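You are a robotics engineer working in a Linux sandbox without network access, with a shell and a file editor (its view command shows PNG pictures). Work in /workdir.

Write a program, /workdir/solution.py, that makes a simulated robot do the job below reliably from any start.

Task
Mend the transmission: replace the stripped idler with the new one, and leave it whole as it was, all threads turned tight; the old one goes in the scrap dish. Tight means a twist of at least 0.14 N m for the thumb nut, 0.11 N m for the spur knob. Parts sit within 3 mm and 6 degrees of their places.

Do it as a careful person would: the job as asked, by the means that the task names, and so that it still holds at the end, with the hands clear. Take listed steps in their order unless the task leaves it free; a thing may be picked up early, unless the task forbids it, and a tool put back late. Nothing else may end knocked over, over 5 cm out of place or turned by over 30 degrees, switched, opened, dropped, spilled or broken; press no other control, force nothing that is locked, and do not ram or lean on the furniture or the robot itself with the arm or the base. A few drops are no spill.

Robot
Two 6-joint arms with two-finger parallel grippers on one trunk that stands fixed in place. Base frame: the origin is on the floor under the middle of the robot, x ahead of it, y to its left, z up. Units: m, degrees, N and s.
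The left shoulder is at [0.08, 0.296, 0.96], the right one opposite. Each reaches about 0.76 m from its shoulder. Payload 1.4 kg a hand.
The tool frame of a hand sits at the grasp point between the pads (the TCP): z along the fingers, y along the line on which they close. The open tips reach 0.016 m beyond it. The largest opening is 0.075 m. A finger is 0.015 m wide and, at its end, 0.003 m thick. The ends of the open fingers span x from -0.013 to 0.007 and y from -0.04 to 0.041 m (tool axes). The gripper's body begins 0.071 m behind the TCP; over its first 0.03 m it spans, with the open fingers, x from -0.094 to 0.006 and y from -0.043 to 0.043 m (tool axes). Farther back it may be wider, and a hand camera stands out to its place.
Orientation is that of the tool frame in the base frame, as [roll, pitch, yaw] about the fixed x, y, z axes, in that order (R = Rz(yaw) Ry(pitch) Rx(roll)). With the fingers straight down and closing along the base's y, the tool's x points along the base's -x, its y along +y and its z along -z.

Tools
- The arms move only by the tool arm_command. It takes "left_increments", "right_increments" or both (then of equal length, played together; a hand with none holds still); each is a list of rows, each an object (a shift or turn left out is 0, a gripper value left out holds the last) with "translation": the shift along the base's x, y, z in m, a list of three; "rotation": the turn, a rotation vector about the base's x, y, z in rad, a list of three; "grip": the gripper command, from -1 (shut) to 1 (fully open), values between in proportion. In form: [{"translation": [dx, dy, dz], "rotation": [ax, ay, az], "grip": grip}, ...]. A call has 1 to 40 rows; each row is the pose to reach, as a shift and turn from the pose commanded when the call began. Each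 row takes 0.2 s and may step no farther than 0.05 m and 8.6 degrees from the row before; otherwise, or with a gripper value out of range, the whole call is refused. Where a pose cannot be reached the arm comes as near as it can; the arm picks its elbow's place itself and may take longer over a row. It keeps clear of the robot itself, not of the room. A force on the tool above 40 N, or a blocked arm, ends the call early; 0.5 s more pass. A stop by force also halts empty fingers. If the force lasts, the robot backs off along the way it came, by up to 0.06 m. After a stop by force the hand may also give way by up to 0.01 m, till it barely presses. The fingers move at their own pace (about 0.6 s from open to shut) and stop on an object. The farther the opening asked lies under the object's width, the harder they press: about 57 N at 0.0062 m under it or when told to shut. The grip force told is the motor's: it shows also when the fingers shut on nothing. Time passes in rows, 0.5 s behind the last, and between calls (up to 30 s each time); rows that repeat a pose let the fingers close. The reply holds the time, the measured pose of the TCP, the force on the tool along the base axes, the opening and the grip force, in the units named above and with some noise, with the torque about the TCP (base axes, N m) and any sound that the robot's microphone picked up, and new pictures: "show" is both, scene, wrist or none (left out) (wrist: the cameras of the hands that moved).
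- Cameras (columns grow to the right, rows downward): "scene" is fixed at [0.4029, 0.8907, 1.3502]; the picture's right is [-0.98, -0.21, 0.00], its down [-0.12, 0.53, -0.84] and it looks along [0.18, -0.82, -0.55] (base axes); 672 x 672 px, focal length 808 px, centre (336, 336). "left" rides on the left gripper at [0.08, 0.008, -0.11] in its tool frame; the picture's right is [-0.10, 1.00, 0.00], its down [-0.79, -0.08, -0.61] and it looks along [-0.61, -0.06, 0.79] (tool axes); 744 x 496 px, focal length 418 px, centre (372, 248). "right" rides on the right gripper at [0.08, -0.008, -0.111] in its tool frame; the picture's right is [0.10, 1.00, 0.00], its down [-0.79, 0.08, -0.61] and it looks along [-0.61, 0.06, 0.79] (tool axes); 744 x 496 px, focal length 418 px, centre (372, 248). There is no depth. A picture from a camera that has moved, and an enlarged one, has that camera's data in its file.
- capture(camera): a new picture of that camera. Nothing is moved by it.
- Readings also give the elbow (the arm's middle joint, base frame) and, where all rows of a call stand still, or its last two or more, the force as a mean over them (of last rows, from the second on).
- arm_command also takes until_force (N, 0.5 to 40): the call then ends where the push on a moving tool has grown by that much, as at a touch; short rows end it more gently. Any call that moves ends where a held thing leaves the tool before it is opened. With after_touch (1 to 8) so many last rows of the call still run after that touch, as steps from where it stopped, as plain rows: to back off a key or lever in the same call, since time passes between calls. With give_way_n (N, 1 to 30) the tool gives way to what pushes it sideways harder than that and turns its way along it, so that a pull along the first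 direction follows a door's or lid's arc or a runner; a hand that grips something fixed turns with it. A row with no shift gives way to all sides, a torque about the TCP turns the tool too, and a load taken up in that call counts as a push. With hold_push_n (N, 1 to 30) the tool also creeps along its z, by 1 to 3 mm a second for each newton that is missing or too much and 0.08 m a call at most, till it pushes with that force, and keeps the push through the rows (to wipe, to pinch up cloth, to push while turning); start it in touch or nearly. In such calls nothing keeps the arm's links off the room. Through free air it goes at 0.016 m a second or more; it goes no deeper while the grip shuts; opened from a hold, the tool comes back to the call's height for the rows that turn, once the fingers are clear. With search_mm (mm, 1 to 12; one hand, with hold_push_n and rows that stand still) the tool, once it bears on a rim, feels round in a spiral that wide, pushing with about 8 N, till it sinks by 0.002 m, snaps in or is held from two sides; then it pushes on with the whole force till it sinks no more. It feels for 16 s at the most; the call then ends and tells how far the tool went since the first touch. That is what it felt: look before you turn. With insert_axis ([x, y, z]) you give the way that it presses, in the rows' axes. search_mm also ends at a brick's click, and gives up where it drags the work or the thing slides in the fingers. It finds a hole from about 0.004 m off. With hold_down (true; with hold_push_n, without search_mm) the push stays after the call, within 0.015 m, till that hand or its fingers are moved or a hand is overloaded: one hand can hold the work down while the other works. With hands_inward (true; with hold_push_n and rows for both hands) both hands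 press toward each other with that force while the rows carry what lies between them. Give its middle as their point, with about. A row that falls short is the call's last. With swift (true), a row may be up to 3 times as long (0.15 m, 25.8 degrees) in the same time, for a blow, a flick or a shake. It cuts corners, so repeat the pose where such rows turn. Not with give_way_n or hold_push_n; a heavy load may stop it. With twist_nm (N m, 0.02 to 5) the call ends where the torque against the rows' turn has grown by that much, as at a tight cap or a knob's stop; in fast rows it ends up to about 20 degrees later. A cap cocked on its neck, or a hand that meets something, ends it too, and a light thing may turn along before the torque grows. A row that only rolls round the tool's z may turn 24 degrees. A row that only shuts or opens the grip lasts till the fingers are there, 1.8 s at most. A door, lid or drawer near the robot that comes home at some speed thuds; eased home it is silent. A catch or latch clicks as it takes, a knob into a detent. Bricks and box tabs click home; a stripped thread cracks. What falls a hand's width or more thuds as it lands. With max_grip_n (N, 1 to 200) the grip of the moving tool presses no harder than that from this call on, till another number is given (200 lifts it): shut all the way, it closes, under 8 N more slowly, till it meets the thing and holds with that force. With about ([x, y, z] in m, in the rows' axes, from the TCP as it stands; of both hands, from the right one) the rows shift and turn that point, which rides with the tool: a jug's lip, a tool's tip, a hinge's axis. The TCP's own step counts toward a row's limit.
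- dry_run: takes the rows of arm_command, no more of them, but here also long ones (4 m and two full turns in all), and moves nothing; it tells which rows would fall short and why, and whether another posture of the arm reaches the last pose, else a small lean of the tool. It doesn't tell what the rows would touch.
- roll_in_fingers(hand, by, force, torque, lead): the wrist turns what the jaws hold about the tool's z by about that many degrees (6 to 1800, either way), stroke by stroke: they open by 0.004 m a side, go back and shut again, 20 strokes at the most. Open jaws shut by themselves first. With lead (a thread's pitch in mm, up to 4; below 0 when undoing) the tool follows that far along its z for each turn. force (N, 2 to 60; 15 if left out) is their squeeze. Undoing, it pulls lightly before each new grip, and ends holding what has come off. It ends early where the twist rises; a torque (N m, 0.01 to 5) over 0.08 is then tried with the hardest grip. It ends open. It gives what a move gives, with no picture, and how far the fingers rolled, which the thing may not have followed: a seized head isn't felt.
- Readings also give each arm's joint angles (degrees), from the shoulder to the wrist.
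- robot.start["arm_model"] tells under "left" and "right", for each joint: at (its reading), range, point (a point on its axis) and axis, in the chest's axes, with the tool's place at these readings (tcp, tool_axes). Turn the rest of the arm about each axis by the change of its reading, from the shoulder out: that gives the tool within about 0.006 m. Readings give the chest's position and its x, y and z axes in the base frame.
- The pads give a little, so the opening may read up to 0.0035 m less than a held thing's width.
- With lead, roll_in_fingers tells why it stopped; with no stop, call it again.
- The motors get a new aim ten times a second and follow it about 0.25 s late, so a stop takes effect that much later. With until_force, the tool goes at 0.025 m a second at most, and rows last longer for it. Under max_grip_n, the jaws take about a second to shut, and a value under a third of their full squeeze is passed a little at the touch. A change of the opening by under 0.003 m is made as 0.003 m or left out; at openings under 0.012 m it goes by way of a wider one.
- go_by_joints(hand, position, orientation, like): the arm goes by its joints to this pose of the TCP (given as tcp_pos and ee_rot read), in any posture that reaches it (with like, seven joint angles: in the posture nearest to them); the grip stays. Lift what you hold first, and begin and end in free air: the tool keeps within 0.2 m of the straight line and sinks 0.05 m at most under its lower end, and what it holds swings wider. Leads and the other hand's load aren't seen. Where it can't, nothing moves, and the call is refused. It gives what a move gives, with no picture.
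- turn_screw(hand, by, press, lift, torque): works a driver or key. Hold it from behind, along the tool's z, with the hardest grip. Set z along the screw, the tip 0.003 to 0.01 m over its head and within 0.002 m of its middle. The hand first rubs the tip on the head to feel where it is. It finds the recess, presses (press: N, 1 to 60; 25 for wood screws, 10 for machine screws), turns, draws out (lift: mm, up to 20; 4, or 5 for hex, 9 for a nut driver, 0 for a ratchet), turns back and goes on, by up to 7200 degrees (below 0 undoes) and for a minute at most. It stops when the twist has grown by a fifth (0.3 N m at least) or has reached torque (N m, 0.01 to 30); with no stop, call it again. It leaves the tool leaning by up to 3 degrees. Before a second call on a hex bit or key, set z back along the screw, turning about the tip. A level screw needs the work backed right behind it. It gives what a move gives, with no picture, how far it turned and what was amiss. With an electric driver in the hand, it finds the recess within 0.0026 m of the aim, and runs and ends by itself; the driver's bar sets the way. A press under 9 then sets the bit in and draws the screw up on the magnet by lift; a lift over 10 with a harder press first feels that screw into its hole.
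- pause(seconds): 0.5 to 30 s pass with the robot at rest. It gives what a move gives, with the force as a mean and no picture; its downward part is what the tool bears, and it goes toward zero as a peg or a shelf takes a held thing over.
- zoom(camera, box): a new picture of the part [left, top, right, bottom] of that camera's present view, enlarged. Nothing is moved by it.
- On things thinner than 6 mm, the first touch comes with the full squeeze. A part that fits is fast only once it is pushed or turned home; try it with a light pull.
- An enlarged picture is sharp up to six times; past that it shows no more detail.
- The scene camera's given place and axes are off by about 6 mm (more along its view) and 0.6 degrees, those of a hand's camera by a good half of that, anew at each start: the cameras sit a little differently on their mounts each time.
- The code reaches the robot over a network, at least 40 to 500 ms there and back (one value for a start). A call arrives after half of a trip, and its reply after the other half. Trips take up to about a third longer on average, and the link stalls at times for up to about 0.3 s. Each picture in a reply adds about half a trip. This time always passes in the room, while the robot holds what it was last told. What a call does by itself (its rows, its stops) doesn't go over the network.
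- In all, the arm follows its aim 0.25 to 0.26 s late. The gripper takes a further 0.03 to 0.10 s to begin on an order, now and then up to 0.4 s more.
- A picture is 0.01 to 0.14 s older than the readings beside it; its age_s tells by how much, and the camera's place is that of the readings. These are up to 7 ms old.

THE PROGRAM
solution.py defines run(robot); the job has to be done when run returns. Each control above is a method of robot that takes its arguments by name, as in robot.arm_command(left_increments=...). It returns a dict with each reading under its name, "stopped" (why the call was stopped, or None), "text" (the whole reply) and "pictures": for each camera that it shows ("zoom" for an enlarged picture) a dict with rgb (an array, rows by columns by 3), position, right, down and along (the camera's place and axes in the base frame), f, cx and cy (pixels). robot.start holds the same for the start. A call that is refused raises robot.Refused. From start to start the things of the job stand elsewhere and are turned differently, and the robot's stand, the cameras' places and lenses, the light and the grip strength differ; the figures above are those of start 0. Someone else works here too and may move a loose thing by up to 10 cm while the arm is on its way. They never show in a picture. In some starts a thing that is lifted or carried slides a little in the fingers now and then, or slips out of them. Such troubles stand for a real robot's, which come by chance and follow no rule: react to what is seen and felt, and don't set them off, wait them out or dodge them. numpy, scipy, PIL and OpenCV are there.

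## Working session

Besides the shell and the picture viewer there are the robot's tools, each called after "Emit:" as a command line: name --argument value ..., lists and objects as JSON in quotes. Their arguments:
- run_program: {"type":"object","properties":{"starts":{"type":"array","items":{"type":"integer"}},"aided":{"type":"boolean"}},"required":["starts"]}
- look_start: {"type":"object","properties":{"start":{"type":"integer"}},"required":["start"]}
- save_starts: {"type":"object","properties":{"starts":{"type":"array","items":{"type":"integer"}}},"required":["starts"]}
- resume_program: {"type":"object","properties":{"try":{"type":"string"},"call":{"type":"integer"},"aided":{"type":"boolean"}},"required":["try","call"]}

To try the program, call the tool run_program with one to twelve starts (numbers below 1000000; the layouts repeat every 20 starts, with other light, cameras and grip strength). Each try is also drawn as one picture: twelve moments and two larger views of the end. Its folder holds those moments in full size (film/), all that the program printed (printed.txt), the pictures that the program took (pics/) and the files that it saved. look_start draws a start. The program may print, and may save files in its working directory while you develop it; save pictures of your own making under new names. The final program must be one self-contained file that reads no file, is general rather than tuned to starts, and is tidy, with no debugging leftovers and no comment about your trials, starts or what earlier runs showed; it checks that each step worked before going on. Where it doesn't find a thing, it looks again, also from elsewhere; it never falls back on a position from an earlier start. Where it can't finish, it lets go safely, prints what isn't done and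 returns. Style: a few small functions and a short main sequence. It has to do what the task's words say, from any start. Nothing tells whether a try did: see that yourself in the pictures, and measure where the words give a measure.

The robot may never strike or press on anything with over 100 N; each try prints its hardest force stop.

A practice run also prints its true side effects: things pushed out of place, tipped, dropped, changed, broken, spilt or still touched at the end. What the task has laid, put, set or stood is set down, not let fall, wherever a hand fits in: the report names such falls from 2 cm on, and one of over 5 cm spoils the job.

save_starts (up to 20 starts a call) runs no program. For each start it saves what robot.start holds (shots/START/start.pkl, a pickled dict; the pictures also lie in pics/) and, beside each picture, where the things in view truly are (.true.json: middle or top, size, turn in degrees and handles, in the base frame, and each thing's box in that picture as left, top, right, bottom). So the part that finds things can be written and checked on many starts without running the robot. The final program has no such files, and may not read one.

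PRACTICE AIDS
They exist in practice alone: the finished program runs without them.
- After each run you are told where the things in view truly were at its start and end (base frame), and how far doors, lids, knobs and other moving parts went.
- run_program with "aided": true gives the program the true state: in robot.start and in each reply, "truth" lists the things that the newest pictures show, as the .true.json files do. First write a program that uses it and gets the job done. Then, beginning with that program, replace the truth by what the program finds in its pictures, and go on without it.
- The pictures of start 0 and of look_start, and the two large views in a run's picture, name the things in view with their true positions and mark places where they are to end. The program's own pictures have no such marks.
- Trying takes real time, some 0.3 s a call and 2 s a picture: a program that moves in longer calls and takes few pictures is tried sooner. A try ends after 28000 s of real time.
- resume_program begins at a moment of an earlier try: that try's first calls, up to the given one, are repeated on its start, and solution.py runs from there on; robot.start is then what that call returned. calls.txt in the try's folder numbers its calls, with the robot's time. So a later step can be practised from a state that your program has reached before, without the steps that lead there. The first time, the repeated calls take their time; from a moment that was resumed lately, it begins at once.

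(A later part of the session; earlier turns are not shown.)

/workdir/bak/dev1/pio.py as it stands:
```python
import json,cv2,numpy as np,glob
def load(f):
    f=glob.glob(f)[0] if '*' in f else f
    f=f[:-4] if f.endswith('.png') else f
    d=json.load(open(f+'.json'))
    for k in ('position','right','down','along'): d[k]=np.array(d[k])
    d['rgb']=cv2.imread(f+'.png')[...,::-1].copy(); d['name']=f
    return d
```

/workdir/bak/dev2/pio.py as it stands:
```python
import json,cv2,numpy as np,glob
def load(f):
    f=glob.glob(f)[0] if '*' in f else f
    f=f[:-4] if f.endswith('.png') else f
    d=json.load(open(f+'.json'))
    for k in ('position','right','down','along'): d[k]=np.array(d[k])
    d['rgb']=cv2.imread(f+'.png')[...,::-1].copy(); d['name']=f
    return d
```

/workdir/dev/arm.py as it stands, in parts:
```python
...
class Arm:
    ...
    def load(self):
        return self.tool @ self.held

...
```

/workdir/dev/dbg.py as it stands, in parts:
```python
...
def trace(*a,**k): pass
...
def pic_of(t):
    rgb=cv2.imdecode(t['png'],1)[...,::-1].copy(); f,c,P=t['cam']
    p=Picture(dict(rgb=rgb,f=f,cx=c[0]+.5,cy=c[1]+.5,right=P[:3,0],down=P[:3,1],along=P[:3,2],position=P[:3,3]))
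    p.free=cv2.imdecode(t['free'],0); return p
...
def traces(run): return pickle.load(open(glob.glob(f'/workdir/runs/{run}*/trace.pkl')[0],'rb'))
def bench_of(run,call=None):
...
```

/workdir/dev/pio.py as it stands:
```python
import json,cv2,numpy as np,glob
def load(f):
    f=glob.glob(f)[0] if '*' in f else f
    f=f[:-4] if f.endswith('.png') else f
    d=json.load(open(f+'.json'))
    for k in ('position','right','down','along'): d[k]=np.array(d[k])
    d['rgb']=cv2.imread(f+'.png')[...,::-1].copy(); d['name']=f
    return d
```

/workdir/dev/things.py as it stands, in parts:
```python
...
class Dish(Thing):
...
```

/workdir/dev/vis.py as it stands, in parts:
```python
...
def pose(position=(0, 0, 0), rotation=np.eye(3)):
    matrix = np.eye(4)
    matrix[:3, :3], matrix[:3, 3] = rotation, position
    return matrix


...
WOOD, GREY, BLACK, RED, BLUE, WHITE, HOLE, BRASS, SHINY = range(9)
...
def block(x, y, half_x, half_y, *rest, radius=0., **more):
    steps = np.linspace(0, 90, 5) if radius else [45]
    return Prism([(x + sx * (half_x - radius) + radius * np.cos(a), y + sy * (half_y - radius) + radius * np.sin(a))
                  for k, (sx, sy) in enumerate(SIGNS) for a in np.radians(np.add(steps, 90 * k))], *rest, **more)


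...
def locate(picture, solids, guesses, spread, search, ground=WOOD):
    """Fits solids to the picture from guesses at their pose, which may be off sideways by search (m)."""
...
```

```bash
cd /workdir; sed -n 311,600p dev/job.py
```

```text
        arm.held = inv(arm.tool) @ place
    else: say('MISHAP? not made out in hand', arm.part.name)  # dev
    return place is not None


def release(arm):
    part, arm.part = arm.part, None
    arm.go(arm.aim, arm.aim, part.opening)
    arm.go(shifted(arm.aim, 0.03 * Z))


def carrying(arm, place, yaw, period=0):
    """The tool's pose, at about this yaw, that has the held part at a place, but for a turn by its period."""
    angle = yaw - spin_of(place @ inv(arm.held))
    angle = (angle + 180) % 360 - 180
    return place @ spin(round(angle / period) * period if period else angle) @ inv(arm.held)


def pick(bench, part, takers):
    """Picks a part off the table. If it is no longer where it was, it is only looked for."""
    choices = best_stances(bench, takers, part, part.place[:3, 3], grip_yaws(part))
    if not choices:
        return search(bench, part)
    arm, arm.lean, hand = choices[0]
    say('pick', part.name, arm.side, arm.lean, spin_of(hand))  # dev
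    travel(use(bench, arm), shifted(hand, 0.03 * Z), part.opening)
    place = inspect(arm, part, part.place, (4 * MM, 0.02), 0.012)
    if place is None:
        return search(bench, part)
    say('seen', part.name, gap(part.place, place) * [1e3, 1e3, 1e3, 57.3, 57.3, 57.3], err(arm, part, place))  # dev
    yaw = spin_of(hand) + (spin_of(inv(part.place) @ place) if grip_yaws(part) else 0)
    place = pose(place[:3, 3]) @ spin(spin_of(place))
    close_in(arm, part, hand_at(apply(place, part.grasp), yaw, arm.lean))
    grip(arm, part, place)
    arm.go(shifted(arm.aim, 0.03 * Z))


def hover(bench, arm, place, yaw):
    """Brings the held part above a place, and gives a picture from there."""
    travel(arm, shifted(carrying(arm, place, yaw), 0.06 * Z))
    check_grip(arm)
    return scan(bench, arm)


def set_down(arm, place, yaw):
    """Lowers the held part until the surface at this place bears it, and lets go."""
    part = arm.part
    arm.go(shifted(carrying(arm, place, yaw), 0.012 * Z), speed=0.4)
    heights, push = [arm.load[2, 3] - place[2, 3]], arm.push
    while (len(heights) < 4 or heights[-4] - heights[-1] > 2.5 * MM) and heights[-1] > -0.02 and arm.push < push + 11:
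        arm.go(shifted(arm.aim, -4 * MM * Z), speed=0.07)
        heights.append(arm.load[2, 3] - place[2, 3])
    arm.go(shifted(arm.aim, 0.6 * (arm.tool - arm.aim)[2, 3] * Z))
    say('down', part.name, arm.load[:3, 3] * 1e3, np.array(heights) * 1e3, arm=arm)  # dev
    if not -0.02 < heights[-1] < 0.012:
        raise Mishap(f'the {part.name} did not come to rest where it should')
    part.place = pose(np.r_[arm.load[:2, 3], place[2, 3]]) @ spin(spin_of(arm.load))
    release(arm)


def park(bench, part, takers):
    """Sets the held part on the table, at a place that a last look shows to be bare."""
    arm = use(bench, bench.holder(part))
    for station in tour(bench, np.array([-0.1, 0.2, 0])):
        cell, yaw = parking(bench, arm, part, takers)
        if cell is None:
            scan_at(bench, arm, station, 0.33)
            continue
        hover(bench, arm, pose(GRID[cell]), yaw)
        say('park', part.name, GRID[cell] * 1e3, yaw, room(bench)[cell] * 1e3)  # dev
        if room(bench)[cell] > part.radius + 8 * MM:
            return set_down(arm, pose(GRID[cell]), yaw)
    raise Mishap(f'no room was found for the {part.name}')


# ---------------------------------------------------------------- taking off

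PITCH, THREAD = 1 * MM, 6 * MM
PLAY = 2.5 * MM  # a part that seems no higher than this above its seat is on it


def above_seat(part):
    return part.place[2, 3] - part.seat[2, 3]


def look_at_post(bench, arm, part):
    """Tells whether a fitted part shows on its post, and notes how high it sits."""
    sight(bench, arm)
    truths(part.name[-3:])  # dev
    for guess in (part.place, *(shifted(part.seat, rise * MM * Z) for rise in (0, 7, 14, 21))):
        place = inspect(arm, part, guess, (2 * MM, 0.02), 5 * MM, GREY, SHAFT if isinstance(part, Idler) else ())
        if place is not None and norm(gap(part.seat, place)[:2]) < 5 * MM:
            eye = (arm.tool @ arm.lens)[:3, 3]
            ray, post = apply(place, part.height * Z) - eye, part.seat[:3, 3] - eye
            height = ray[2] * (post[:2] @ ray[:2]) / (ray[:2] @ ray[:2]) - post[2] - part.height
            say('height', part.name, height * 1e3, (place[:3, 3] - part.seat[:3, 3]) * 1e3)  # dev
            part.place = shifted(part.seat, Z * (height if height > PLAY else 0))
            return True
    say('height: not seen', part.name)  # dev
    return False


def take_hold(bench, part, way):
    """Grips a fitted part, ready to turn it left (way 1) or right (-1). Gives the arm and the turn's end yaws."""
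    arm, lean = fitters(bench, part)[0]
    use(bench, arm).lean = lean
    yaws = seat_yaws(arm, lean, part)[::way]
    say('take hold', part.name, arm.lean, yaws)  # dev
    travel(arm, hand_at(apply(part.place, part.grasp) + 0.025 * Z, yaws[0], lean), part.opening)
    seen = look_at_post(bench, arm, part)
    close_in(arm, part, hand_at(apply(part.place, part.grasp), yaws[0], lean))
    part.fitted = seen
    grip(arm, part, part.place)
    part.fitted = True
    return arm, yaws[0], yaws[-1]


def arc(point, start, end, lean):
    return [hand_at(point, yaw, lean) for yaw in np.linspace(start, end, int(abs(end - start) / 8) + 2)[1:]]


def stroke(arm, part, first, last, **options):
    """Turns the gripped part along its thread, and tells whether twist_nm ended that."""
    stopped = arm.go(*arc(apply(part.place, part.grasp), first, last, arm.lean), **options)
    height = above_seat(part) + PITCH * (spin_of(arm.tool) - first) / 360
    part.place = shifted(part.seat, Z * np.clip(height, 0, THREAD))
    return stopped


def swing_back(arm, part, yaw):
    """Opens the fingers, turns them back about the part and grips it again."""
    point, arm.part = apply(part.place, part.grasp), None
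    arm.go(arm.aim, arm.aim, part.opening, *arc(point, spin_of(arm.aim), yaw, arm.lean))
    arm.settle(hand_at(point, yaw, arm.lean), 1.5 * MM, tries=3)
    grip(arm, part, part.place)


def comes_off(arm, part):
    """Pulls lightly on the gripped part, and tells whether it follows. If not, it is pressed back."""
    aim = arm.aim
    arm.go(shifted(aim, 8 * MM * Z), press=-6, speed=0.3)
    say('pull', (arm.load - part.place)[2, 3] * 1e3, arm=arm)  # dev
    if (arm.load - part.place)[2, 3] < 7 * MM:
        arm.go(aim, press=4, speed=0.3)
        say('back', (arm.load - part.place)[2, 3] * 1e3, arm=arm)  # dev
    return (arm.load - part.place)[2, 3] > 3 * MM


def unscrew(arm, part, first, last):
    for _ in range(int(2 * THREAD / PITCH * 360 / (last - first))):
        stroke(arm, part, first, last, press=2)
        if above_seat(part) > THREAD - 0.01 * MM and comes_off(arm, part):
            return
        swing_back(arm, part, first)
    raise Mishap(f'the {part.name} does not come off')


def take_off(bench, part):
    arm, first, last = take_hold(bench, part, 1)
    if part.twist:
        unscrew(arm, part, first, last)
    part.fitted = False
    arm.go(raised(arm.aim), speed=0.15)


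def fetch(bench, part, takers):
    """Gets the part into the hand of one of the takers (arm, lean), by way of the table if need be."""
    for _ in range(8):
        arm = bench.holder(part)
        if arm and (arm, arm.lean) in takers:
            checkpoint(bench, 'holding ' + part.name)  # dev
            return use(bench, arm)
        if arm:
            park(bench, part, takers)
        elif part.fitted:
            take_off(bench, part)
        else:
            pick(bench, part, takers)
    raise Mishap(f'the {part.name} could not be picked up')


def lay_aside(bench, part):
    takers = fitters(bench, part)
    fetch(bench, part, takers)
    park(bench, part, takers)


def scrap(bench, part):
    dish = bench.dish
    search(bench, dish)
    floor = pose(dish.place[:3, 3] + 4 * MM * Z)
    hands = {(arm, lean): hand for arm, lean, hand in best_stances(bench, [], part, floor[:3, 3], but=dish)}
    if not hands:
        raise Mishap(f'the {dish.name} is out of reach')
    arm = fetch(bench, part, list(hands))
    yaw = spin_of(hands[arm, arm.lean])
    place, share = locate(hover(bench, arm, floor, yaw), dish.solids, [dish.place], (6 * MM, 0.02), 0.02)
    say('dish', share, gap(dish.place, place)[:3] * 1e3)  # dev
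    if share < 0.55:
        raise Mishap(f'the {dish.name} is no longer where it was')
    set_down(arm, shifted(floor, gap(dish.place, place)[:3] * (1, 1, 0)), yaw)
    if inspect(arm, part, part.place, (4 * MM, 0.02), 0.012, RED) is None:
        raise Mishap(f'the {part.name} does not show in the {dish.name}')


# ---------------------------------------------------------------- putting on

def feel_home(bench, arm, hand):
    """Lowers the held part until the tool is at this pose. Where it is borne too early, it feels about in a spiral.

    The part is turned to and fro all the while, so that friction lets it slide.
    """
    part, stuck, height = arm.part, 0, arm.tool[2, 3] - hand[2, 3]
    for k in range(36):
        turns = stuck // 2
        offset = 0.55 * MM * np.sqrt(turns) * np.array([np.cos(2.4 * turns), np.sin(2.4 * turns), 0])
        aim = moved(arm.aim, 0.6 * gap(arm.tool, shifted(hand, offset)))
        aim[2, 3] = arm.tool[2, 3] - (1 if stuck else 5) * MM
        arm.go(*(turned(aim, arm.load[:3, 3], side * part.rock) for side in (1, -1)), aim, press=5 if stuck else 0)
        before = arm.load[:3, 3]  # dev
        if part.twist or part.teeth and stuck:
            sight(bench, arm)
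        last, height = height, arm.tool[2, 3] - hand[2, 3]
        say('  feel', k, stuck, before * 1e3, arm.load[:3, 3] * 1e3, height * 1e3, arm=arm)  # dev
        if last - height < MM:
            if stuck and height < 2 * MM and norm(gap(arm.tool, hand)[:2]) < 3.5 * MM:
                arm.go(aim)
                return
            stuck += 1
    raise Mishap(f'the {part.name} does not go home')


def put_on(bench, part):
    arm = fetch(bench, part, fitters(bench, part))
    yaws = seat_yaws(arm, arm.lean, part)
    home = shifted(part.seat, THREAD * Z) if part.twist else part.seat

    def over(height, aside=0.):
        return carrying(arm, shifted(home, (0, aside, height - home[2, 3])), yaws[len(yaws) // 2], part.period)
    travel(arm, over(0.085))
    sight(bench, arm)
    if not check_grip(arm):
        park(bench, part, fitters(bench, part))
        raise Mishap(f'the {part.name} did not sit well in the fingers')
    if isinstance(part, Idler):  # on its way down it has to pass the shaft
        arm.go(over(0.06, -2.5 * MM))
        arm.settle(over(0.06, -2.5 * MM), 1.5 * MM)
    arm.go(shifted(arm.aim, Z * (part.post + 6 * MM - arm.load[2, 3])), speed=0.15)
    sight(bench, arm)
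    arm.settle(over(part.post + 4 * MM))
    checkpoint(bench, 'over ' + part.name)  # dev
    feel_home(bench, arm, over(home[2, 3]))
    part.fitted, part.place = True, home
    release(arm)
    if not look_at_post(bench, arm, part):
        part.place = shifted(home, 2 * PLAY * Z)
    if not is_on(part):
        raise Mishap(f'the {part.name} is not on its seat')


def is_on(part):
    return part.fitted and above_seat(part) < PLAY + (THREAD if part.twist else 0)


def tighten(bench, part):
    """Turns a part down its thread until it has borne its twist in two strokes running."""
    arm, first, last = take_hold(bench, part, -1)
    stops = 0
    for _ in range(int(2 * THREAD / PITCH * 360 / (first - last))):
        stops = stops + 1 if stroke(arm, part, first, last, press=3, twist_nm=part.twist) else 0
        say('stroke', stops, spin_of(arm.tool), part.place[2, 3] * 1e3, arm=arm)  # dev
        if stops == 2:
            break
        swing_back(arm, part, first)
    release(arm)
    if stops < 2 or not look_at_post(bench, arm, part) or above_seat(part) > PLAY:
        raise Mishap(f'the {part.name} does not get tight on its seat')


def refit(bench, part):
    if not is_on(part):
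        put_on(bench, part)
    if part.twist:
        tighten(bench, part)
```

```bash
cd /workdir; ls runs | grep ^029; for p in "52 385" "48 660" "50 422" "53 400"; do set -- $p; echo "=========== $1"; f=$(ls -d runs/029_start$1)/log.txt; n=$(grep -n "^\[$2\]" $f | head -1 | cut -d: -f1); sed -n "$((n-14)),$((n+8))p" $f | cut -c1-230; done
```

```text
029_start40
029_start41
029_start44
029_start45
029_start46
029_start48
029_start49
029_start50
029_start51
029_start52
029_start53
029_start54
=========== 52
[373] #58 n15 f418 share 0.99 d [-0.9  0.2  0.3] [0.  0.1 0. ]
[373]   feel 4 3 [-1.3  7.7 33.2] [-0.4  7.5 32.9] 10.7 | l t795 pads [-0.3  6.3 50.6] lag [ 2.  -2.4 -5.5] -1.1 F [-0.5 -0.7 -0.3] Tz -0.09 w 13.5 sq 46.0
[375] #59 n15 f418 share 0.99 d [0.3 0.1 0.1] [-0.  -0.1 -0. ]
[375]   feel 5 3 [-0.   7.5 25.8] [-0.3  7.4 25.7] 3.4 | l t796 pads [-0.2  6.3 43.4] lag [ 2.  -2.4 -6.3] -0.6 F [ 2.1 -0.6  2.4] Tz -0.03 w 13.5 sq 46.1
[377] #60 n15 f418 share 0.99 d [ 0.3 -0.  -0.2] [-0.  -0.1  0. ]
[377]   feel 6 3 [ 0.2  7.5 22.3] [-0.2  7.5 22.5] 0.3 | l t798 pads [-0.1  6.4 40.2] lag [ 2.2 -2.2 -2.1] -0.7 F [ 1.1 -1.   2.9] Tz -0.04 w 13.5 sq 46.0
[379] #61 n15 f418 share 0.99 d [-0.2 -0.1 -0.5] [ 0. -0. -0.]
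[379]   feel 7 3 [-0.2  7.5 22.1] [-0.   7.6 22.5] 0.3 | l t800 pads [-0.   6.5 40.2] lag [ 2.4 -2.1  1. ] -0.4 F [-2.4 -0.5  4.9] Tz -0.03 w 13.5 sq 45.7
[383] #62 n18 f418 share 0.93 d [ 0.4 -0.9  1.7] [ 0.  -0.1 -0.1]
   truth idler [ 0.  7. 31.] 116.0 0; stripped idler [ -17. -266.   13.] -35.0 0;
[384] #63 n32 f1613 share 0.94 d [-0.1  0.6  0.4] [-0.3  0.1 -0. ]
[384] height new idler -0.1 [-0.1  0.5  0.4]
[384] == step 11
[384] pick cover left 20 90.3
[385] text: left hand out of reach, approached as far as the arm can: row 7 (row 7: joint 6 at its end (1 is at the shoulder); short by 0.01 m and 6.0 degrees)
Trouble: the left arm fell short
[385] MISHAP the left arm fell short | l t807 pads [-35.1  48.2 107.5] lag [0. 0. 0.] 0.0 F [ 0.6 -0.1 -1.1] Tz 0.07 w 69.3 sq 0.1
   truth top gear [ 0. 30. 40.] -90.0 0; output gear [  0. -29.  31.] -90.0 0; idler [ 0.  7. 31.] 116.0 0; transmission cover [-149.  229.   10.] 90.0 0; spur gear [-105.  -14.    7.] -75.0 0; thumb nut [-89.  95.   7.] 36.0 0; t
[392] #64 n18 f418 share 0.95 d [-2.   1.1 -4. ] [ 0.3  0.7 -0.1]
[392] #65 n2 f418 share 0.98 d [-1.   9.2  3.3] [-0.5  0.2  5.7]
[392] found cover [-148.6  230.5    0. ] 179.9 err [0.4 1.5 0.5] yaw 90.0 tilt 0
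[393] pick cover left 0 89.9
[395] #66 n2 f418 share 0.94 d [ 2.7 -1.3  4.3] [ 0.2  0.1 -0.1]
=========== 48
[637] STOPPED stopped in row 3 (left hand): the torque grew by the amount asked; the commanded pose is now the measured one
[637] stroke 1 28.7 46.0 | l t1500 pads [ -0.6 -69.9  55.7] lag [0. 0. 0.] -0.0 F [-0.8  1.   0.5] Tz -0.04 w 18.5 sq 52.1
[640] grip right thumb nut | l t1505 pads [ -0.8 -69.6  56.8] lag [-1.7  0.3  0.5] -0.1 F [-1.5  1.3  2.1] Tz 0.00 w 18.5 sq 51.4
[641] STOPPED stopped in row 3 (left hand): the torque grew by the amount asked; the commanded pose is now the measured one
[641] stroke 2 35.9 46.0 | l t1506 pads [  0.8 -67.9  57. ] lag [0. 0. 0.] 0.0 F [-3.5  2.2 -2.4] Tz -0.10 w 18.5 sq 51.7
[644] #90 n24 f418 share 0.98 d [-0.3 -0.3  0.3] [ 0.  -0.2  0. ]
   truth thumb nut [ 0. 70. 53.] -176.0 0; thumb nut [  0. -70.  53.] 109.0 0;
[645] #91 n2 f2062 share 0.99 d [-0.6 -0.3  0.4] [ 0.3 -0.2  0. ]
[645] height right thumb nut -0.2 [-0.5 -0.2  0.4]
[645] == step 14
[645] pick spur gear left 20 -30.2
[647] #92 n48 f1018 share 0.92 d [4.7 5.  0. ] [ 0.1  0.4 -0.5]
[647] #93 n2 f1018 share 0.87 d [ 0. -0.  0.] [-0.1 -0.4  0.2]
[647] seen spur gear [ 4.6  5.   0.   0.1  0.4 -1.6] err [0.1 0.7 0. ] yaw -61.0 tilt 0
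[660] STOPPED stopped in row 1 (left hand): the force on the tool passed its limit at 40 N (the readings are from after the stop); the commanded pose is now the measured one
Trouble: the left arm stopped in row 1 (left hand): the force on the tool passed its limit at 40 N (the readings are from after the stop); the commanded pose is now the measured one
[660] MISHAP the left arm stopped in row 1 (left hand): the force on the tool passed its limit at 40 N (the readings are from after the stop); the commanded pose is now the measured one | l t1532 pads [-97.   -7.3  14.5] lag [0. 0
   truth top gear [ 0. 30. 40.] -88.0 0; idler [ 0.  7. 31.] 136.0 0; transmission cover [ 1.  1. 35.] -90.0 0; spur gear [-98.  -5.   7.] -63.0 0; thumb nut [ 0. 70. 53.] -176.0 0; thumb nut [  0. -70.  53.] 109.0 0; spur knob [-
[665] pick spur gear left 20 -30.2
[667] #94 n48 f1013 share 0.92 d [ 4.8  4.6 -0.7] [0.  0.4 1.2]
[667] #95 n2 f1013 share 0.82 d [-0. -0.  0.] [-0.1 -0.3  0.3]
[667] seen spur gear [ 4.7  4.6 -0.7  0.   0.4 -5.8] err [-0.8 -0.8 -0.7] yaw -62.0 tilt 0
[673] grip spur gear | l t1551 pads [-97.6  -6.4  13.4] lag [ 3.4 -0.4  8.1] 0.2 F [-1.6  0.3  8.9] Tz -0.02 w 16.4 sq 52.1
=========== 50
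[395] == holding stripped idler
[397] #44 n32 f1409 share 0.58 d [ 2.2 -0.1  0.1] [ 0.9 -0.4 -0.8]
[397] in hand stripped idler [ 2.3  0.1  0.1  0.9 -0.4  1.3] err [4.4 1.2 1.4] yaw -63.0 tilt 1
[398] #45 n1 f418 share 0.92 d [ 4.5 -0.1 -0.7] [-0.6  0.1  0.3]
[398] dish 0.9 [ 4.5 -0.3 -0.7]
[407] down stripped idler [  32.9 -315.2    5.1] [14.8 11.5  7.2  3.1  0.7  0.2  0.3 -0.2] | r t794 pads [  33.3 -315.    23.4] lag [2.3 0.6 7.6] 0.1 F [-0.9 -0.5  1.6] Tz 0.01 w 13.8 sq 47.8
[410] #46 n32 f1274 share 0.69 d [0.4 0.5 2.4] [-0.4 -0.3 -0.2]
[410] == step 10
[410] pick new idler left 35 -30.0
[413] #47 n32 f1250 share 0.90 d [-1.7  0.1  2.3] [-0.3 -0.1 -0.9]
[413] seen new idler [-1.7  0.   2.3 -0.3 -0.1 -0.9] err [-0.3  0.5  2.8] yaw -59.0 tilt 0
[418] grip new idler | l t810 pads [  40.  -151.3   22. ] lag [ 4.1 -2.2 10.3] 0.1 F [ 5.5 -3.5  2.1] Tz 0.00 w 13.8 sq 47.4
[419] == holding new idler
[421] #48 n15 f418 share 0.99 d [0.1 2.1 0.8] [ 0.2  0.  -0. ]
[422] #49 n32 f1384 share 0.35 d [-0.2 -0.6  1.6] [-2.8 -0.6  0.2]
[422] MISHAP? not made out in hand new idler
[424] #50 n32 f1384 share 0.39 d [-2.   0.8  3.3] [-0.2 -1.  -0.7]
[424] MISHAP? not made out in hand new idler
[425] #51 n15 f418 share 0.93 d [-0.7 -0.6  2.3] [-0.3 -0.2 -0.1]
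[425] park new idler [-165.   95.    0.] -15.0 39.4
[433] down new idler [-156.4   91.4    0.3] [13.   8.8  4.6  0.5  0.2 -0.1 -0.4] | l t826 pads [-150.9   90.1   20.2] lag [ 7.6 -3.   5.3] 0.1 F [-0.4  0.5  2. ] Tz -0.01 w 13.8 sq 46.6
Trouble: the new idler did not sit well in the fingers
[435] MISHAP the new idler did not sit well in the fingers | l t829 pads [-160.7   96.1   41.7] lag [-2.   2.7 -2.9] 0.1 F [ 0.5 -0.6 -3.4] Tz -0.01 w 21.8 sq 0.1
=========== 53
[365] height: not seen stripped idler
[370] grip stripped idler | l t859 pads [ 0.5  6.4 40.8] lag [ 0.2  0.  10.2] 0.3 F [ 1.2 -0.1  2.7] Tz 0.01 w 13.8 sq 50.7
[373] #46 n32 f1526 share 0.65 d [-0.9  0.4  0.2] [-0.8 -0.1 -0.2]
[373] in hand stripped idler [-0.9  0.2  0.3 -0.8 -0.1 -0.2] err [ 1.9 -0.5  1.7] yaw -34.0 tilt 1
[374] #47 n15 f418 share 0.96 d [ 1.   0.1 -0. ] [-0.2  0.1  0.2]
[374] park stripped idler [-165.  -85.    0.] -30.0 42.0
[383] down stripped idler [-165.4  -85.9    1.7] [16.3 12.7  8.7  4.4  1.3  1.3  0.9  0.6] | l t879 pads [-164.   -86.6   20.1] lag [-0.5 -0.8  7.8] 0.1 F [-0.2 -2.6  3.2] Tz 0.00 w 13.8 sq 50.9
[385] pick stripped idler right 20 30.0
[388] #48 n32 f1348 share 0.67 d [-0.4  4.6 -1.1] [ 0.3  0.4 -1. ]
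[388] seen stripped idler [-0.5  4.7 -1.1  0.3  0.4 -1. ] err [ 0.1  4.7 -0.6] yaw -34.0 tilt 0
[396] grip stripped idler | r t902 pads [-163.8  -79.1   16.3] lag [1.7 1.7 7.7] 0.1 F [-0.7 -0.8  3.7] Tz -0.02 w 13.8 sq 50.6
[397] == holding stripped idler
[399] #49 n32 f1483 share 0.65 d [ 1.5  0.7 -0.2] [ 0.7  0.1 -0.4]
[399] in hand stripped idler [ 1.5  0.8 -0.2  0.7  0.1  1.8] err [ 4.1  0.7 -0.2] yaw -48.0 tilt 1
[400] #50 n15 f418 share 0.95 d [ 2.1 -0.5  0.6] [-0.  -0.  -0.1]
[400] #51 n1 f418 share 0.48 d [ 3.1  1.9 -3.6] [ 0.5  0.3 -1.1]
[400] dish 0.5 [ 3.   2.1 -3.6]
Trouble: the scrap dish is no longer where it was
[400] MISHAP the scrap dish is no longer where it was | r t906 pads [-115.2 -198.1   83.4] lag [0.1 2.3 1.9] 0.1 F [3.8 2.2 0.6] Tz 0.01 w 13.8 sq 51.1
   truth top gear [ 0. 30. 40.] -90.0 0; output gear [  0. -29.  31.] -90.0 0; idler [-209.  -24.    9.] -29.0 0; transmission cover [-137.  199.   10.] 0.0 0; spur gear [-105.   -9.    7.] -60.0 0; thumb nut [-92.  95.   7.] -16.
[406] #52 n15 f418 share 0.98 d [-2.7  1.5 -0.3] [-0.   0.1  0.2]
[406] #53 n1 f418 share 0.65 d [19.7  6.2 -0.9] [-0.6 -0.   0.6]
[406] found scrap dish [-115.5 -200.5    0. ] 0.2 err [ 2.5 -0.5  0.5] yaw -89.0 tilt 0
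```

```bash
cd /workdir; cat dev/g7.py dev/dbg.py; python3 dev/g7.py 029_start48 646 675 | cut -c1-220
```

```text
import sys; sys.path.insert(0,'/workdir/dev')
from dbg import *
np.set_printoptions(precision=0)
TR,log,marks=traces(sys.argv[1])
a,b=int(sys.argv[2]),int(sys.argv[3])
st=pickle.loads(marks[0][3]); cmd={d['side']:d['command'] for d in st['arms']}
for n,name,k,o in log:
    for s in ('left','right'):
        rows=k.get(s+'_increments')
        if not rows: continue
        rd=pose(o[s+'_tcp_pos'],Rotation.from_euler('xyz',o[s+'_ee_rot'],degrees=True).as_matrix())
        cmd[s]=moved(cmd[s],np.r_[rows[-1]['translation'],rows[-1]['rotation']])
        g=gap(cmd[s],rd)
        if a<=n<=b: print(n,s[0],len(rows),'cmd',cmd[s][:3,3]*1e3,f'{spin_of(cmd[s]):.0f}','off',g[:3]*1e3,np.degrees(g[3:]),'q',np.array(o[s+'_joint angles']),[l[:200] for l in o['text'].split('\n') if not l.startswith(('t:','left_','right_','chest','stops so'))] or '')
        if o['stopped']: cmd[s]=rd
import sys,pickle,types,json,glob
sys.path.insert(0,'/workdir'); sys.path.insert(0,'/workdir/dev')
from mont import mont
from pio import load
def trace(*a,**k): pass
for _f in ('vis','things','arm','job'):
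    try: exec(open(f'/workdir/dev/{_f}.py').read())
    except FileNotFoundError: pass
np.set_printoptions(precision=2,suppress=True,linewidth=200)
def pic_of(t):
    rgb=cv2.imdecode(t['png'],1)[...,::-1].copy(); f,c,P=t['cam']
    p=Picture(dict(rgb=rgb,f=f,cx=c[0]+.5,cy=c[1]+.5,right=P[:3,0],down=P[:3,1],along=P[:3,2],position=P[:3,3]))
    p.free=cv2.imdecode(t['free'],0); return p
def solids_of(t):
    out=[]
    for d in t['solids']: s=Prism.__new__(Prism); s.__dict__.update(d); s.sharp=d.get('sharp',d.get('seen',0)>0); out.append(s)
    return out
def overlay(pic,view,solids,ground=WOOD,k=1,crop=None,text=''):
    im=cv2.resize(pic.rgb[...,::-1],None,fx=k,fy=k,interpolation=cv2.INTER_CUBIC)
    im=(255*(im/255.)**0.7).astype(np.uint8)
    m=cv2.resize(pic.free,None,fx=k,fy=k)==0; im[m]=im[m]*0.7
    e=seen_edges(pic,view,solids,ground)
    if len(e):
        at,n,off,w=match(pic,view,e,3)
        for a,o,ww in zip(at,off,w):
            cv2.circle(im,tuple(np.round(((a+.5)*k-.5)*16).astype(int)),16,(0,255,0) if ww>.3 and abs(o)<1.5 else (255,0,255),-1,cv2.LINE_AA,4)
    if crop is not None: im=im[crop[1]*k:crop[3]*k,crop[0]*k:crop[2]*k].copy()
    cv2.putText(im,text,(5,22),0,.7,(0,255,255),2)
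    return im
def traces(run): return pickle.load(open(glob.glob(f'/workdir/runs/{run}*/trace.pkl')[0],'rb'))
def bench_of(run,call=None):
    marks=traces(run)[2]; R=pickle.loads([m for m in marks if call in (None,m[1])][-1][3])
    b=Bench.__new__(Bench); b.parts,b.dish=make_parts(),Dish('scrap dish'); things=[*b.parts,b.dish]
    for t,d in zip(things,R['things']): vars(t).update(d)
    b.arms=[]
    for d in R['arms']:
        a=Arm.__new__(Arm); vars(a).update(d); a.part=None if d['part'] is None else things[d['part']]; b.arms.append(a)
    b.left,b.right=b.arms; b.bare=R['bare']; b.active=b.arms[R['active']]
    return b
if __name__=='__main__':
    TR=traces(sys.argv[1])[0]
    ids=[int(a) for a in sys.argv[2:]]
    mont([overlay(pic_of(TR[i]),TR[i]['view'],solids_of(TR[i]),TR[i]['ground'],text=f"#{i} {TR[i]['share']:.2f}") for i in ids],'/tmp/m1.png',min(3,len(ids)) if len(ids)!=4 else 2,744 if len(ids)<=4 else 620)
646 l 12 cmd [304. 197. 789.] -30 off [ 1. -1.  2.] [ 1. -0.  1.] q [ 23.  10.   0. 141.  11.  89.  -6.] ["left joints allow a turn about the tool's z of: [120.0, -130.0]"]
648 l 1 cmd [309. 202. 772.] -32 off [-0. -2.  3.] [ 1. -0.  1.] q [ 22.  14.   0. 142.   7.  88.  -9.] ["left joints allow a turn about the tool's z of: [110.0, -130.0]"]
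649 l 1 cmd [309. 203. 770.] -32 off [ 1. -2.  3.] [ 0. -1.  1.] q [ 21.  14.   0. 142.   6.  87. -10.] ["left joints allow a turn about the tool's z of: [110.0, -140.0]"]
650 l 1 cmd [309. 204. 770.] -33 off [-1. -2.  2.] [ 1. -0.  0.] q [ 21.  14.   0. 142.   6.  87. -10.] ["left joints allow a turn about the tool's z of: [110.0, -140.0]"]
651 l 1 cmd [310. 204. 770.] -32 off [-1. -1.  2.] [ 1. -0.  0.] q [ 21.  14.   0. 142.   6.  87. -11.] ["left joints allow a turn about the tool's z of: [110.0, -140.0]"]
652 l 3 cmd [310. 204. 757.] -32 off [ 1. -1.  3.] [ 1. -0.  0.] q [ 21.  18.   0. 142.   3.  87. -11.] ["left joints allow a turn about the tool's z of: [110.0, -140.0]"]
653 l 1 cmd [309. 203. 757.] -32 off [ 2. -0.  2.] [ 1. -0.  0.] q [ 21.  18.   0. 142.   3.  87. -11.] ["left joints allow a turn about the tool's z of: [110.0, -140.0]"]
654 l 1 cmd [308. 203. 757.] -32 off [3. 0. 2.] [ 1. -1.  0.] q [ 21.  17.   0. 143.   2.  87. -11.] ["left joints allow a turn about the tool's z of: [110.0, -140.0]"]
655 l 1 cmd [307. 202. 757.] -32 off [3. 1. 2.] [ 1. -1.  0.] q [ 21.  17.   0. 143.   2.  86. -11.] ["left joints allow a turn about the tool's z of: [110.0, -140.0]"]
656 l 1 cmd [306. 202. 757.] -32 off [4. 1. 2.] [ 1. -1.  0.] q [ 21.  17.   0. 143.   2.  86. -11.] ["left joints allow a turn about the tool's z of: [110.0, -140.0]"]
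657 l 1 cmd [306. 201. 757.] -32 off [4. 1. 2.] [ 1. -1.  0.] q [ 21.  17.   0. 143.   2.  86. -11.] ["left joints allow a turn about the tool's z of: [110.0, -140.0]"]
658 l 1 cmd [305. 201. 757.] -32 off [5. 1. 2.] [ 0. -1.  0.] q [ 21.  17.   0. 143.   2.  86. -11.] ["left joints allow a turn about the tool's z of: [110.0, -140.0]"]
659 l 2 cmd [305. 201. 750.] -32 off [5. 1. 9.] [ 0. -1.  0.] q [ 21.  17.   0. 143.   2.  86. -11.] ["left joints allow a turn about the tool's z of: [110.0, -140.0]"]
660 l 1 cmd [305. 201. 750.] -32 off [ 7. -1. 10.] [ 0. -1.  0.] q [ 21.  17.   0. 142.   2.  86. -11.] ["left joints allow a turn about the tool's z of: [110.0, -140.0]", 'stopped in row 1 (left hand): the force on the 
663 l 1 cmd [312. 200. 760.] -32 off [-1.  0. -0.] [0. 0. 0.] q [ 21.  17.   0. 142.   3.  86. -10.] ["left joints allow a turn about the tool's z of: [110.0, -140.0]"]
664 l 16 cmd [311. 200. 851.] -32 off [-2.  0. -4.] [0. 1. 0.] q [ 21.   1.   0. 135.  27.  86. -10.] ["left joints allow a turn about the tool's z of: [110.0, -140.0]"]
666 l 5 cmd [304. 197. 789.] -30 off [-0. -1. -0.] [-0. -0. -0.] q [ 23.  10.   0. 142.  10.  88.  -7.] ["left joints allow a turn about the tool's z of: [110.0, -130.0]"]
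668 l 1 cmd [309. 202. 771.] -36 off [-0.  0.  1.] [-0. -0.  0.] q [ 21.  15.   0. 142.   7.  85. -14.] ["left joints allow a turn about the tool's z of: [110.0, -140.0]"]
669 l 3 cmd [309. 202. 758.] -36 off [1. 0. 1.] [ 0. -0.  0.] q [ 21.  18.   0. 142.   3.  85. -14.] ["left joints allow a turn about the tool's z of: [110.0, -140.0]"]
670 l 1 cmd [309. 202. 758.] -36 off [2. 0. 1.] [ 0. -0.  0.] q [ 21.  18.   0. 143.   3.  85. -14.] ["left joints allow a turn about the tool's z of: [110.0, -140.0]"]
671 l 1 cmd [308. 202. 758.] -36 off [2. 0. 1.] [ 0. -0.  0.] q [ 21.  18.   0. 142.   3.  85. -15.] ["left joints allow a turn about the tool's z of: [110.0, -140.0]"]
672 l 2 cmd [308. 202. 751.] -36 off [ 2. -0.  8.] [ 0. -0.  0.] q [ 21.  18.   0. 142.   3.  85. -15.] ["left joints allow a turn about the tool's z of: [110.0, -140.0]"]
673 l 1 cmd [308. 202. 751.] -36 off [ 3. -0.  8.] [-0. -1.  0.] q [ 21.  18.   0. 142.   3.  85. -15.] ["left joints allow a turn about the tool's z of: [110.0, -140.0]"]
674 l 1 cmd [308. 202. 781.] -36 off [-2.  2. -2.] [0. 0. 0.] q [ 21.  13.   0. 142.  10.  85. -15.] ["left joints allow a turn about the tool's z of: [110.0, -140.0]"]
675 l 6 cmd [410. 234. 847.] -60 off [-3.  2.  2.] [0. 0. 0.] q [  9.  20.   0. 110.  39.  75. -50.] ["left joints allow a turn about the tool's z of: [60.0, -180.0]"]
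```

```bash
cd /workdir; grep -n "spur gear" runs/029_start52/log.txt | grep -v truth | cut -c1-200; python3 dev/dbg.py 029_start50 47 49 50
```

```text
54:[97] take hold spur gear 20 [-60]
59:[100] height spur gear 0.2 [0.2 0.2 0.3]
60:[106] grip spur gear | l t247 pads [ 0.7 29.8 61.9] lag [ 1.  -0.7  7.9] 0.1 F [-0.5  0.4  6.7] Tz 0.05 w 16.5 sq 40.2
61:[107] == holding spur gear
64:[109] in hand spur gear [ 0.3 -0.3 -0.9  0.1 -0.4 -1.6] err [-0.8  0.2 -0.3] yaw -75.0 tilt 1
66:[110] park spur gear [-105.  -10.    0.] -45.0 47.6
67:[118] down spur gear [-103.7  -10.5   -0.2] [13.1  8.8  5.   1.3  0.1 -0.9 -1.4] | l t262 pads [-103.5  -10.5   13.6] lag [ 1.3 -0.5  5.4] 0.1 F [-2.9  1.2  9.1] Tz -0.04 w 16.5 sq 39.9
394:[650] pick spur gear left 20 -106.6
397:[652] seen spur gear [-3.7 -4.9 -1.  -0.3 -0.3 -0.5] err [-2.4 -1.4 -1. ] yaw -75.0 tilt 0
398:[657] grip spur gear | l t1412 pads [-106.3  -15.7   12.4] lag [ 1.5 -0.1  8.1] 1.2 F [-2.4  1.2 11.2] Tz -0.02 w 16.3 sq 47.8
399:[658] == holding spur gear
403:[661] in hand spur gear [-0.3  0.3 -0.2 -0.2 -0.4 -0.6] err [-0.2 -0.1  0.2] yaw -29.0 tilt 0
405:[666] == over spur gear
422:[683] height spur gear 0.3 [-0.5 -0.3  0.3]
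```

```bash
cd /workdir; cat > /tmp/a.py <<'E'
import sys; sys.path.insert(0,'/workdir/dev')
from dbg import *
TR,log,marks=traces('029_start48')
b=bench_of('029_start48',645)
print(np.degrees(b.left.limits), np.degrees(b.left.errors))
for n,name,k,o in log:
    if 651<=n<=660 or 669<=n<=674:
        if 'left_wrist_force' in o: print(n,o['t'],o['left_tcp_pos'],o['left_wrist_force'],o['left_ft_torque'],o['left_grip_width'],o['left_grasp_force'],o['left_joint angles'])
        if n==660: print(o['text'])
E
python3 /tmp/a.py; grep -h "hardest" runs/029*/printed.txt | head; ls runs/029_start48; ls runs/029_start48/pics | tail -30
```

```text
[[-148.  173.]
 [ -88.  118.]
 [   2.  175.]
 [ -88.   88.]
 [   2.  178.]
 [-118.  118.]] [-0.13  0.44  0.18 -3.21 -0.3   0.03]
651 1520.7 [0.3084, 0.203, 0.7715] [-3.8, -0.1, -1.7] [-0.03, -0.03, 0.07] 0.0333 0.1 [21.0, 14.5, 0.0, 142.2, 6.4, 86.7, -10.7]
652 1522.2 [0.3109, 0.2031, 0.7596] [-0.8, -0.5, 1.3] [0.02, 0.06, 0.03] 0.0333 0.1 [20.8, 17.5, 0.0, 142.4, 3.1, 86.7, -10.8]
653 1523.3 [0.3107, 0.203, 0.7594] [0.0, -0.6, 3.0] [0.02, 0.04, -0.01] 0.0333 0.1 [20.8, 17.5, 0.0, 142.5, 3.0, 86.7, -10.8]
654 1524.5 [0.3105, 0.2027, 0.7594] [0.7, -1.3, 2.9] [0.04, 0.08, -0.01] 0.0333 0.1 [20.9, 17.3, 0.0, 142.9, 2.4, 86.7, -10.7]
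655 1525.7 [0.3106, 0.2029, 0.7594] [0.5, -1.0, 2.3] [0.04, 0.04, 0.02] 0.0333 0.1 [20.7, 17.3, 0.0, 142.9, 2.4, 86.4, -10.8]
656 1526.8 [0.3103, 0.2025, 0.7595] [0.5, 0.5, 0.9] [0.03, -0.08, 0.01] 0.0333 0.1 [20.8, 17.3, 0.0, 142.8, 2.5, 86.4, -10.7]
657 1527.9 [0.3102, 0.2022, 0.7594] [-0.8, 1.1, 2.2] [0.05, -0.04, -0.02] 0.0333 0.1 [20.8, 17.3, 0.0, 142.8, 2.5, 86.4, -10.7]
658 1529.1 [0.3099, 0.2019, 0.7593] [0.8, 0.3, 1.5] [0.03, 0.01, 0.0] 0.0333 0.1 [20.9, 17.3, 0.0, 142.9, 2.5, 86.4, -10.6]
659 1530.4 [0.3098, 0.2018, 0.7589] [-1.8, 2.0, 10.0] [-0.06, -0.01, -0.03] 0.0333 0.1 [20.9, 17.4, 0.0, 143.0, 2.3, 86.4, -10.6]
660 1531.7 [0.312, 0.2001, 0.7604] [1.7, 0.9, 2.5] [-0.03, 0.01, -0.02] 0.0171 27.8 [21.1, 17.4, 0.0, 142.5, 2.5, 86.3, -10.6]
t: 1531.7
left_tcp_pos: [0.312, 0.2001, 0.7604]
left_ee_rot: [-179.7, 18.0, 147.7]
left_wrist_force: [1.7, 0.9, 2.5]
left_mean force: [-3.32, 2.26, 13.52]
left_ft_torque: [-0.03, 0.01, -0.02]
left_grip_width: 0.0171
left_grasp_force: 27.8
left_joint angles: [21.1, 17.4, 0.0, 142.5, 2.5, 86.3, -10.6]
left_elbow: [0.1518, 0.264, 1.2119]
right_tcp_pos: [0.298, -0.4453, 0.9549]
right_ee_rot: [-179.8, 13.2, -177.9]
right_wrist_force: [0.1, 0.0, -0.7]
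right_mean force: [-0.36, 0.06, -0.12]
right_ft_torque: [0.01, 0.04, -0.02]
right_grip_width: 0.0749
right_grasp_force: 0.1
right_joint angles: [-30.8, -0.6, 0.0, 110.0, 59.4, 83.0, -32.2]
right_elbow: [0.075, -0.3091, 1.2241]
left joints allow a turn about the tool's z of: [110.0, -140.0]
chest position: [-0.0001, 0.0001, 0.9599]
chest axes: [[1.0, 0.0, 0.0], [0.0, 1.0, 0.0], [0.0, 0.0, 1.0]]
stops so far: 1, the hardest at 40 N
stopped in row 1 (left hand): the force on the tool passed its limit at 40 N (the readings are from after the stop); the commanded pose is now the measured one
669 1545.8 [0.3107, 0.2022, 0.7597] [-1.7, -0.3, 1.4] [0.0, 0.02, -0.03] 0.0318 0.0 [20.7, 17.5, 0.0, 142.4, 3.2, 85.2, -14.4]
670 1547.0 [0.3104, 0.2017, 0.7595] [0.7, -0.9, 1.6] [0.02, 0.05, 0.01] 0.0318 0.0 [20.8, 17.5, 0.0, 142.6, 3.0, 85.2, -14.5]
671 1548.1 [0.3102, 0.202, 0.7596] [-0.7, 0.5, 0.7] [0.0, -0.06, 0.04] 0.0318 0.1 [20.7, 17.5, 0.0, 142.5, 3.2, 85.1, -14.8]
672 1549.5 [0.31, 0.2014, 0.7592] [-4.8, 2.1, 10.9] [-0.07, -0.07, -0.02] 0.0318 0.2 [20.9, 17.6, 0.0, 142.5, 3.1, 85.1, -14.8]
673 1551.0 [0.3116, 0.2011, 0.7593] [-1.6, 0.3, 8.9] [0.01, 0.12, -0.02] 0.0164 52.1 [20.8, 17.6, 0.0, 142.5, 2.7, 85.0, -14.8]
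674 1552.2 [0.3058, 0.2037, 0.7799] [-1.2, 1.1, -2.4] [-0.04, -0.04, -0.02] 0.0164 52.4 [20.7, 12.7, 0.0, 141.6, 9.7, 85.0, -14.8]
calls.txt
film
film.png
log.txt
pics
printed.txt
solution.py
trace.pkl
760_zoom.json
760_zoom.png
762_zoom.json
762_zoom.png
769_left.json
769_left.png
770_zoom.json
770_zoom.png
772_left.json
772_left.png
775_left.json
775_left.png
777_left.json
777_left.png
779_left.json
779_left.png
781_left.json
781_left.png
786_left.json
786_left.png
787_zoom.json
787_zoom.png
789_left.json
789_left.png
790_zoom.json
790_zoom.png
860_left.json
860_left.png
861_zoom.json
861_zoom.png
```

View /tmp/m1.png

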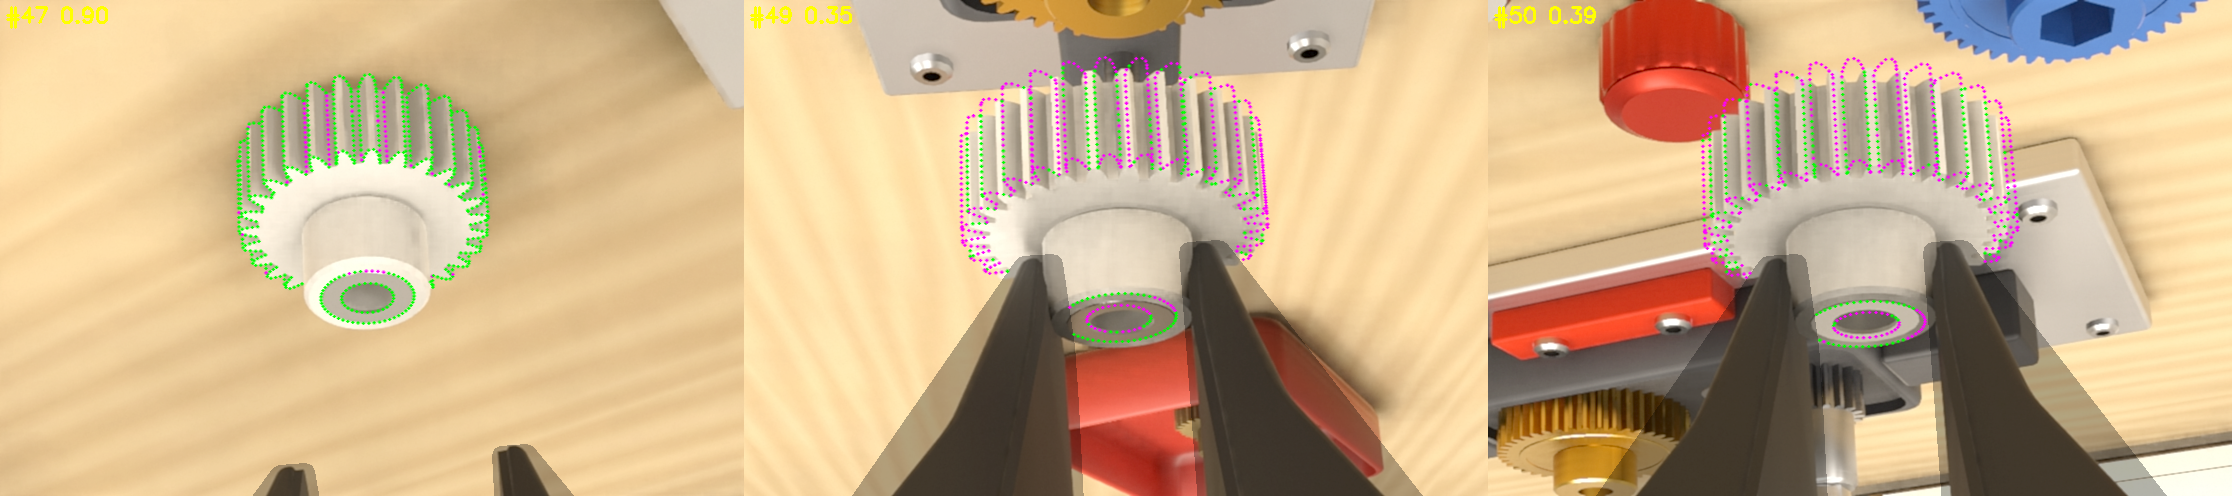

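```bash
cd /workdir; python3 dev/dbg.py 029_start53 51 53; grep -h "\] dish" runs/02[5-9]*/log.txt | awk '{print $3}' | sort | uniq -c; grep -n "not seen" runs/02[89]*/log.txt | cut -c1-100
```

```text
      1 0.5
      1 0.7
      9 0.8
     15 0.9
     11 1.0
runs/028_start31/log.txt:154:[391] height: not seen stripped idler
runs/028_start36/log.txt:149:[334] height: not seen stripped idler
runs/028_start40/log.txt:134:[304] height: not seen right thumb nut
runs/028_start43/log.txt:147:[353] height: not seen stripped idler
runs/029_start53/log.txt:157:[365] height: not seen stripped idler
```

View /tmp/m1.png

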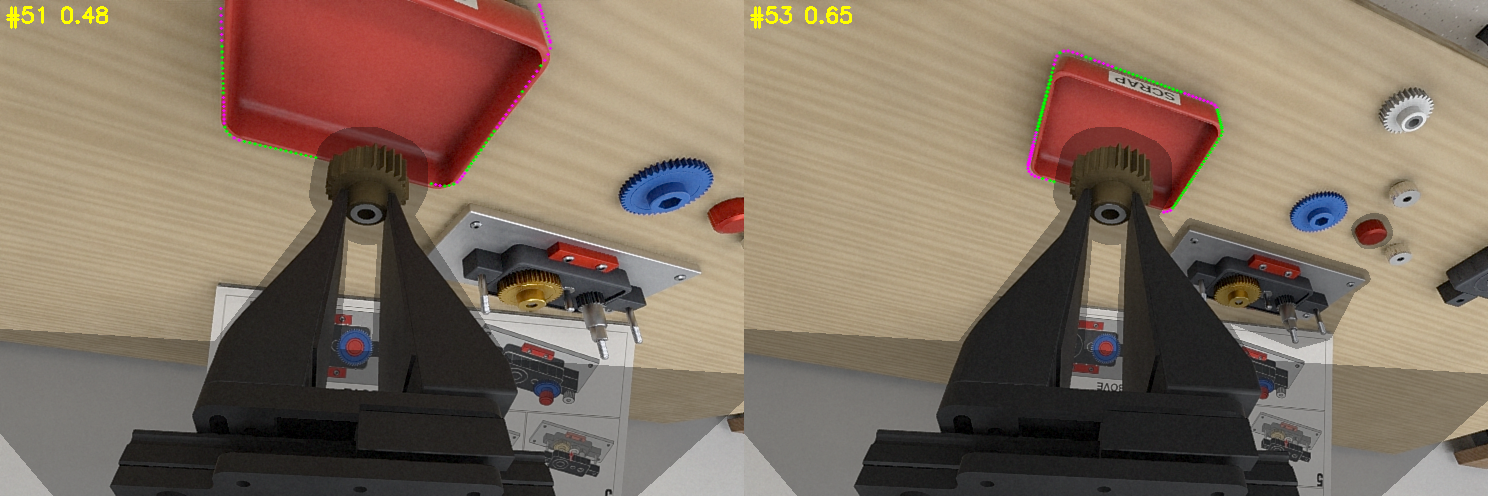

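```bash
cd /workdir; cat > dev/h7.py <<'E'
import sys; sys.path.insert(0,'/workdir/dev')
from dbg import *
import os
S=[]
if os.path.exists('/tmp/dish.pkl'): S=pickle.load(open('/tmp/dish.pkl','rb'))
else:
    for r in sorted(glob.glob('/workdir/runs/02[89]_*')):
        TR=pickle.load(open(r+'/trace.pkl','rb'))[0]
        S+=[t for t in TR if len(t['solids'])==1 and t['share']>0.4]
    pickle.dump(S,open('/tmp/dish.pkl','wb'))
print(len(S))
P=[pic_of(t) for t in S]
def ev(solids):
    sh=np.array([locate(p,solids,[p.pose@t['view']],t['spread'],0.006)[1] for p,t in zip(P,S)])
    return np.percentile(sh,[0,10,50]).round(2),sh.mean().round(3)
print('now',ev(Dish.solids))
for r in (8,11,14): print('r',r,ev([block(0,0,45,60,0,25,RED,radius=r)]))
for ins in (1.5,3,4.5):
  for r in (8,11):
    print(ins,r,ev([block(0,0,45,60,22,25,RED,radius=r),block(0,0,45-ins,60-ins,0,22,RED,radius=r)]))
E
time python3 dev/h7.py
```

```text
70
now (array([0.7 , 0.75, 0.85]), np.float64(0.862))
r 8 (array([0.7 , 0.75, 0.85]), np.float64(0.862))
r 11 (array([0.65, 0.73, 0.86]), np.float64(0.854))
r 14 (array([0.61, 0.7 , 0.81]), np.float64(0.81))
1.5 8 (array([0.69, 0.75, 0.86]), np.float64(0.868))
1.5 11 (array([0.67, 0.72, 0.85]), np.float64(0.846))
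3 8 (array([0.68, 0.79, 0.88]), np.float64(0.878))
3 11 (array([0.67, 0.76, 0.88]), np.float64(0.87))
4.5 8 (array([0.67, 0.74, 0.85]), np.float64(0.854))
4.5 11 (array([0.67, 0.75, 0.85]), np.float64(0.858))
real	0m17.472s
user	0m15.909s
sys	0m1.195s
```

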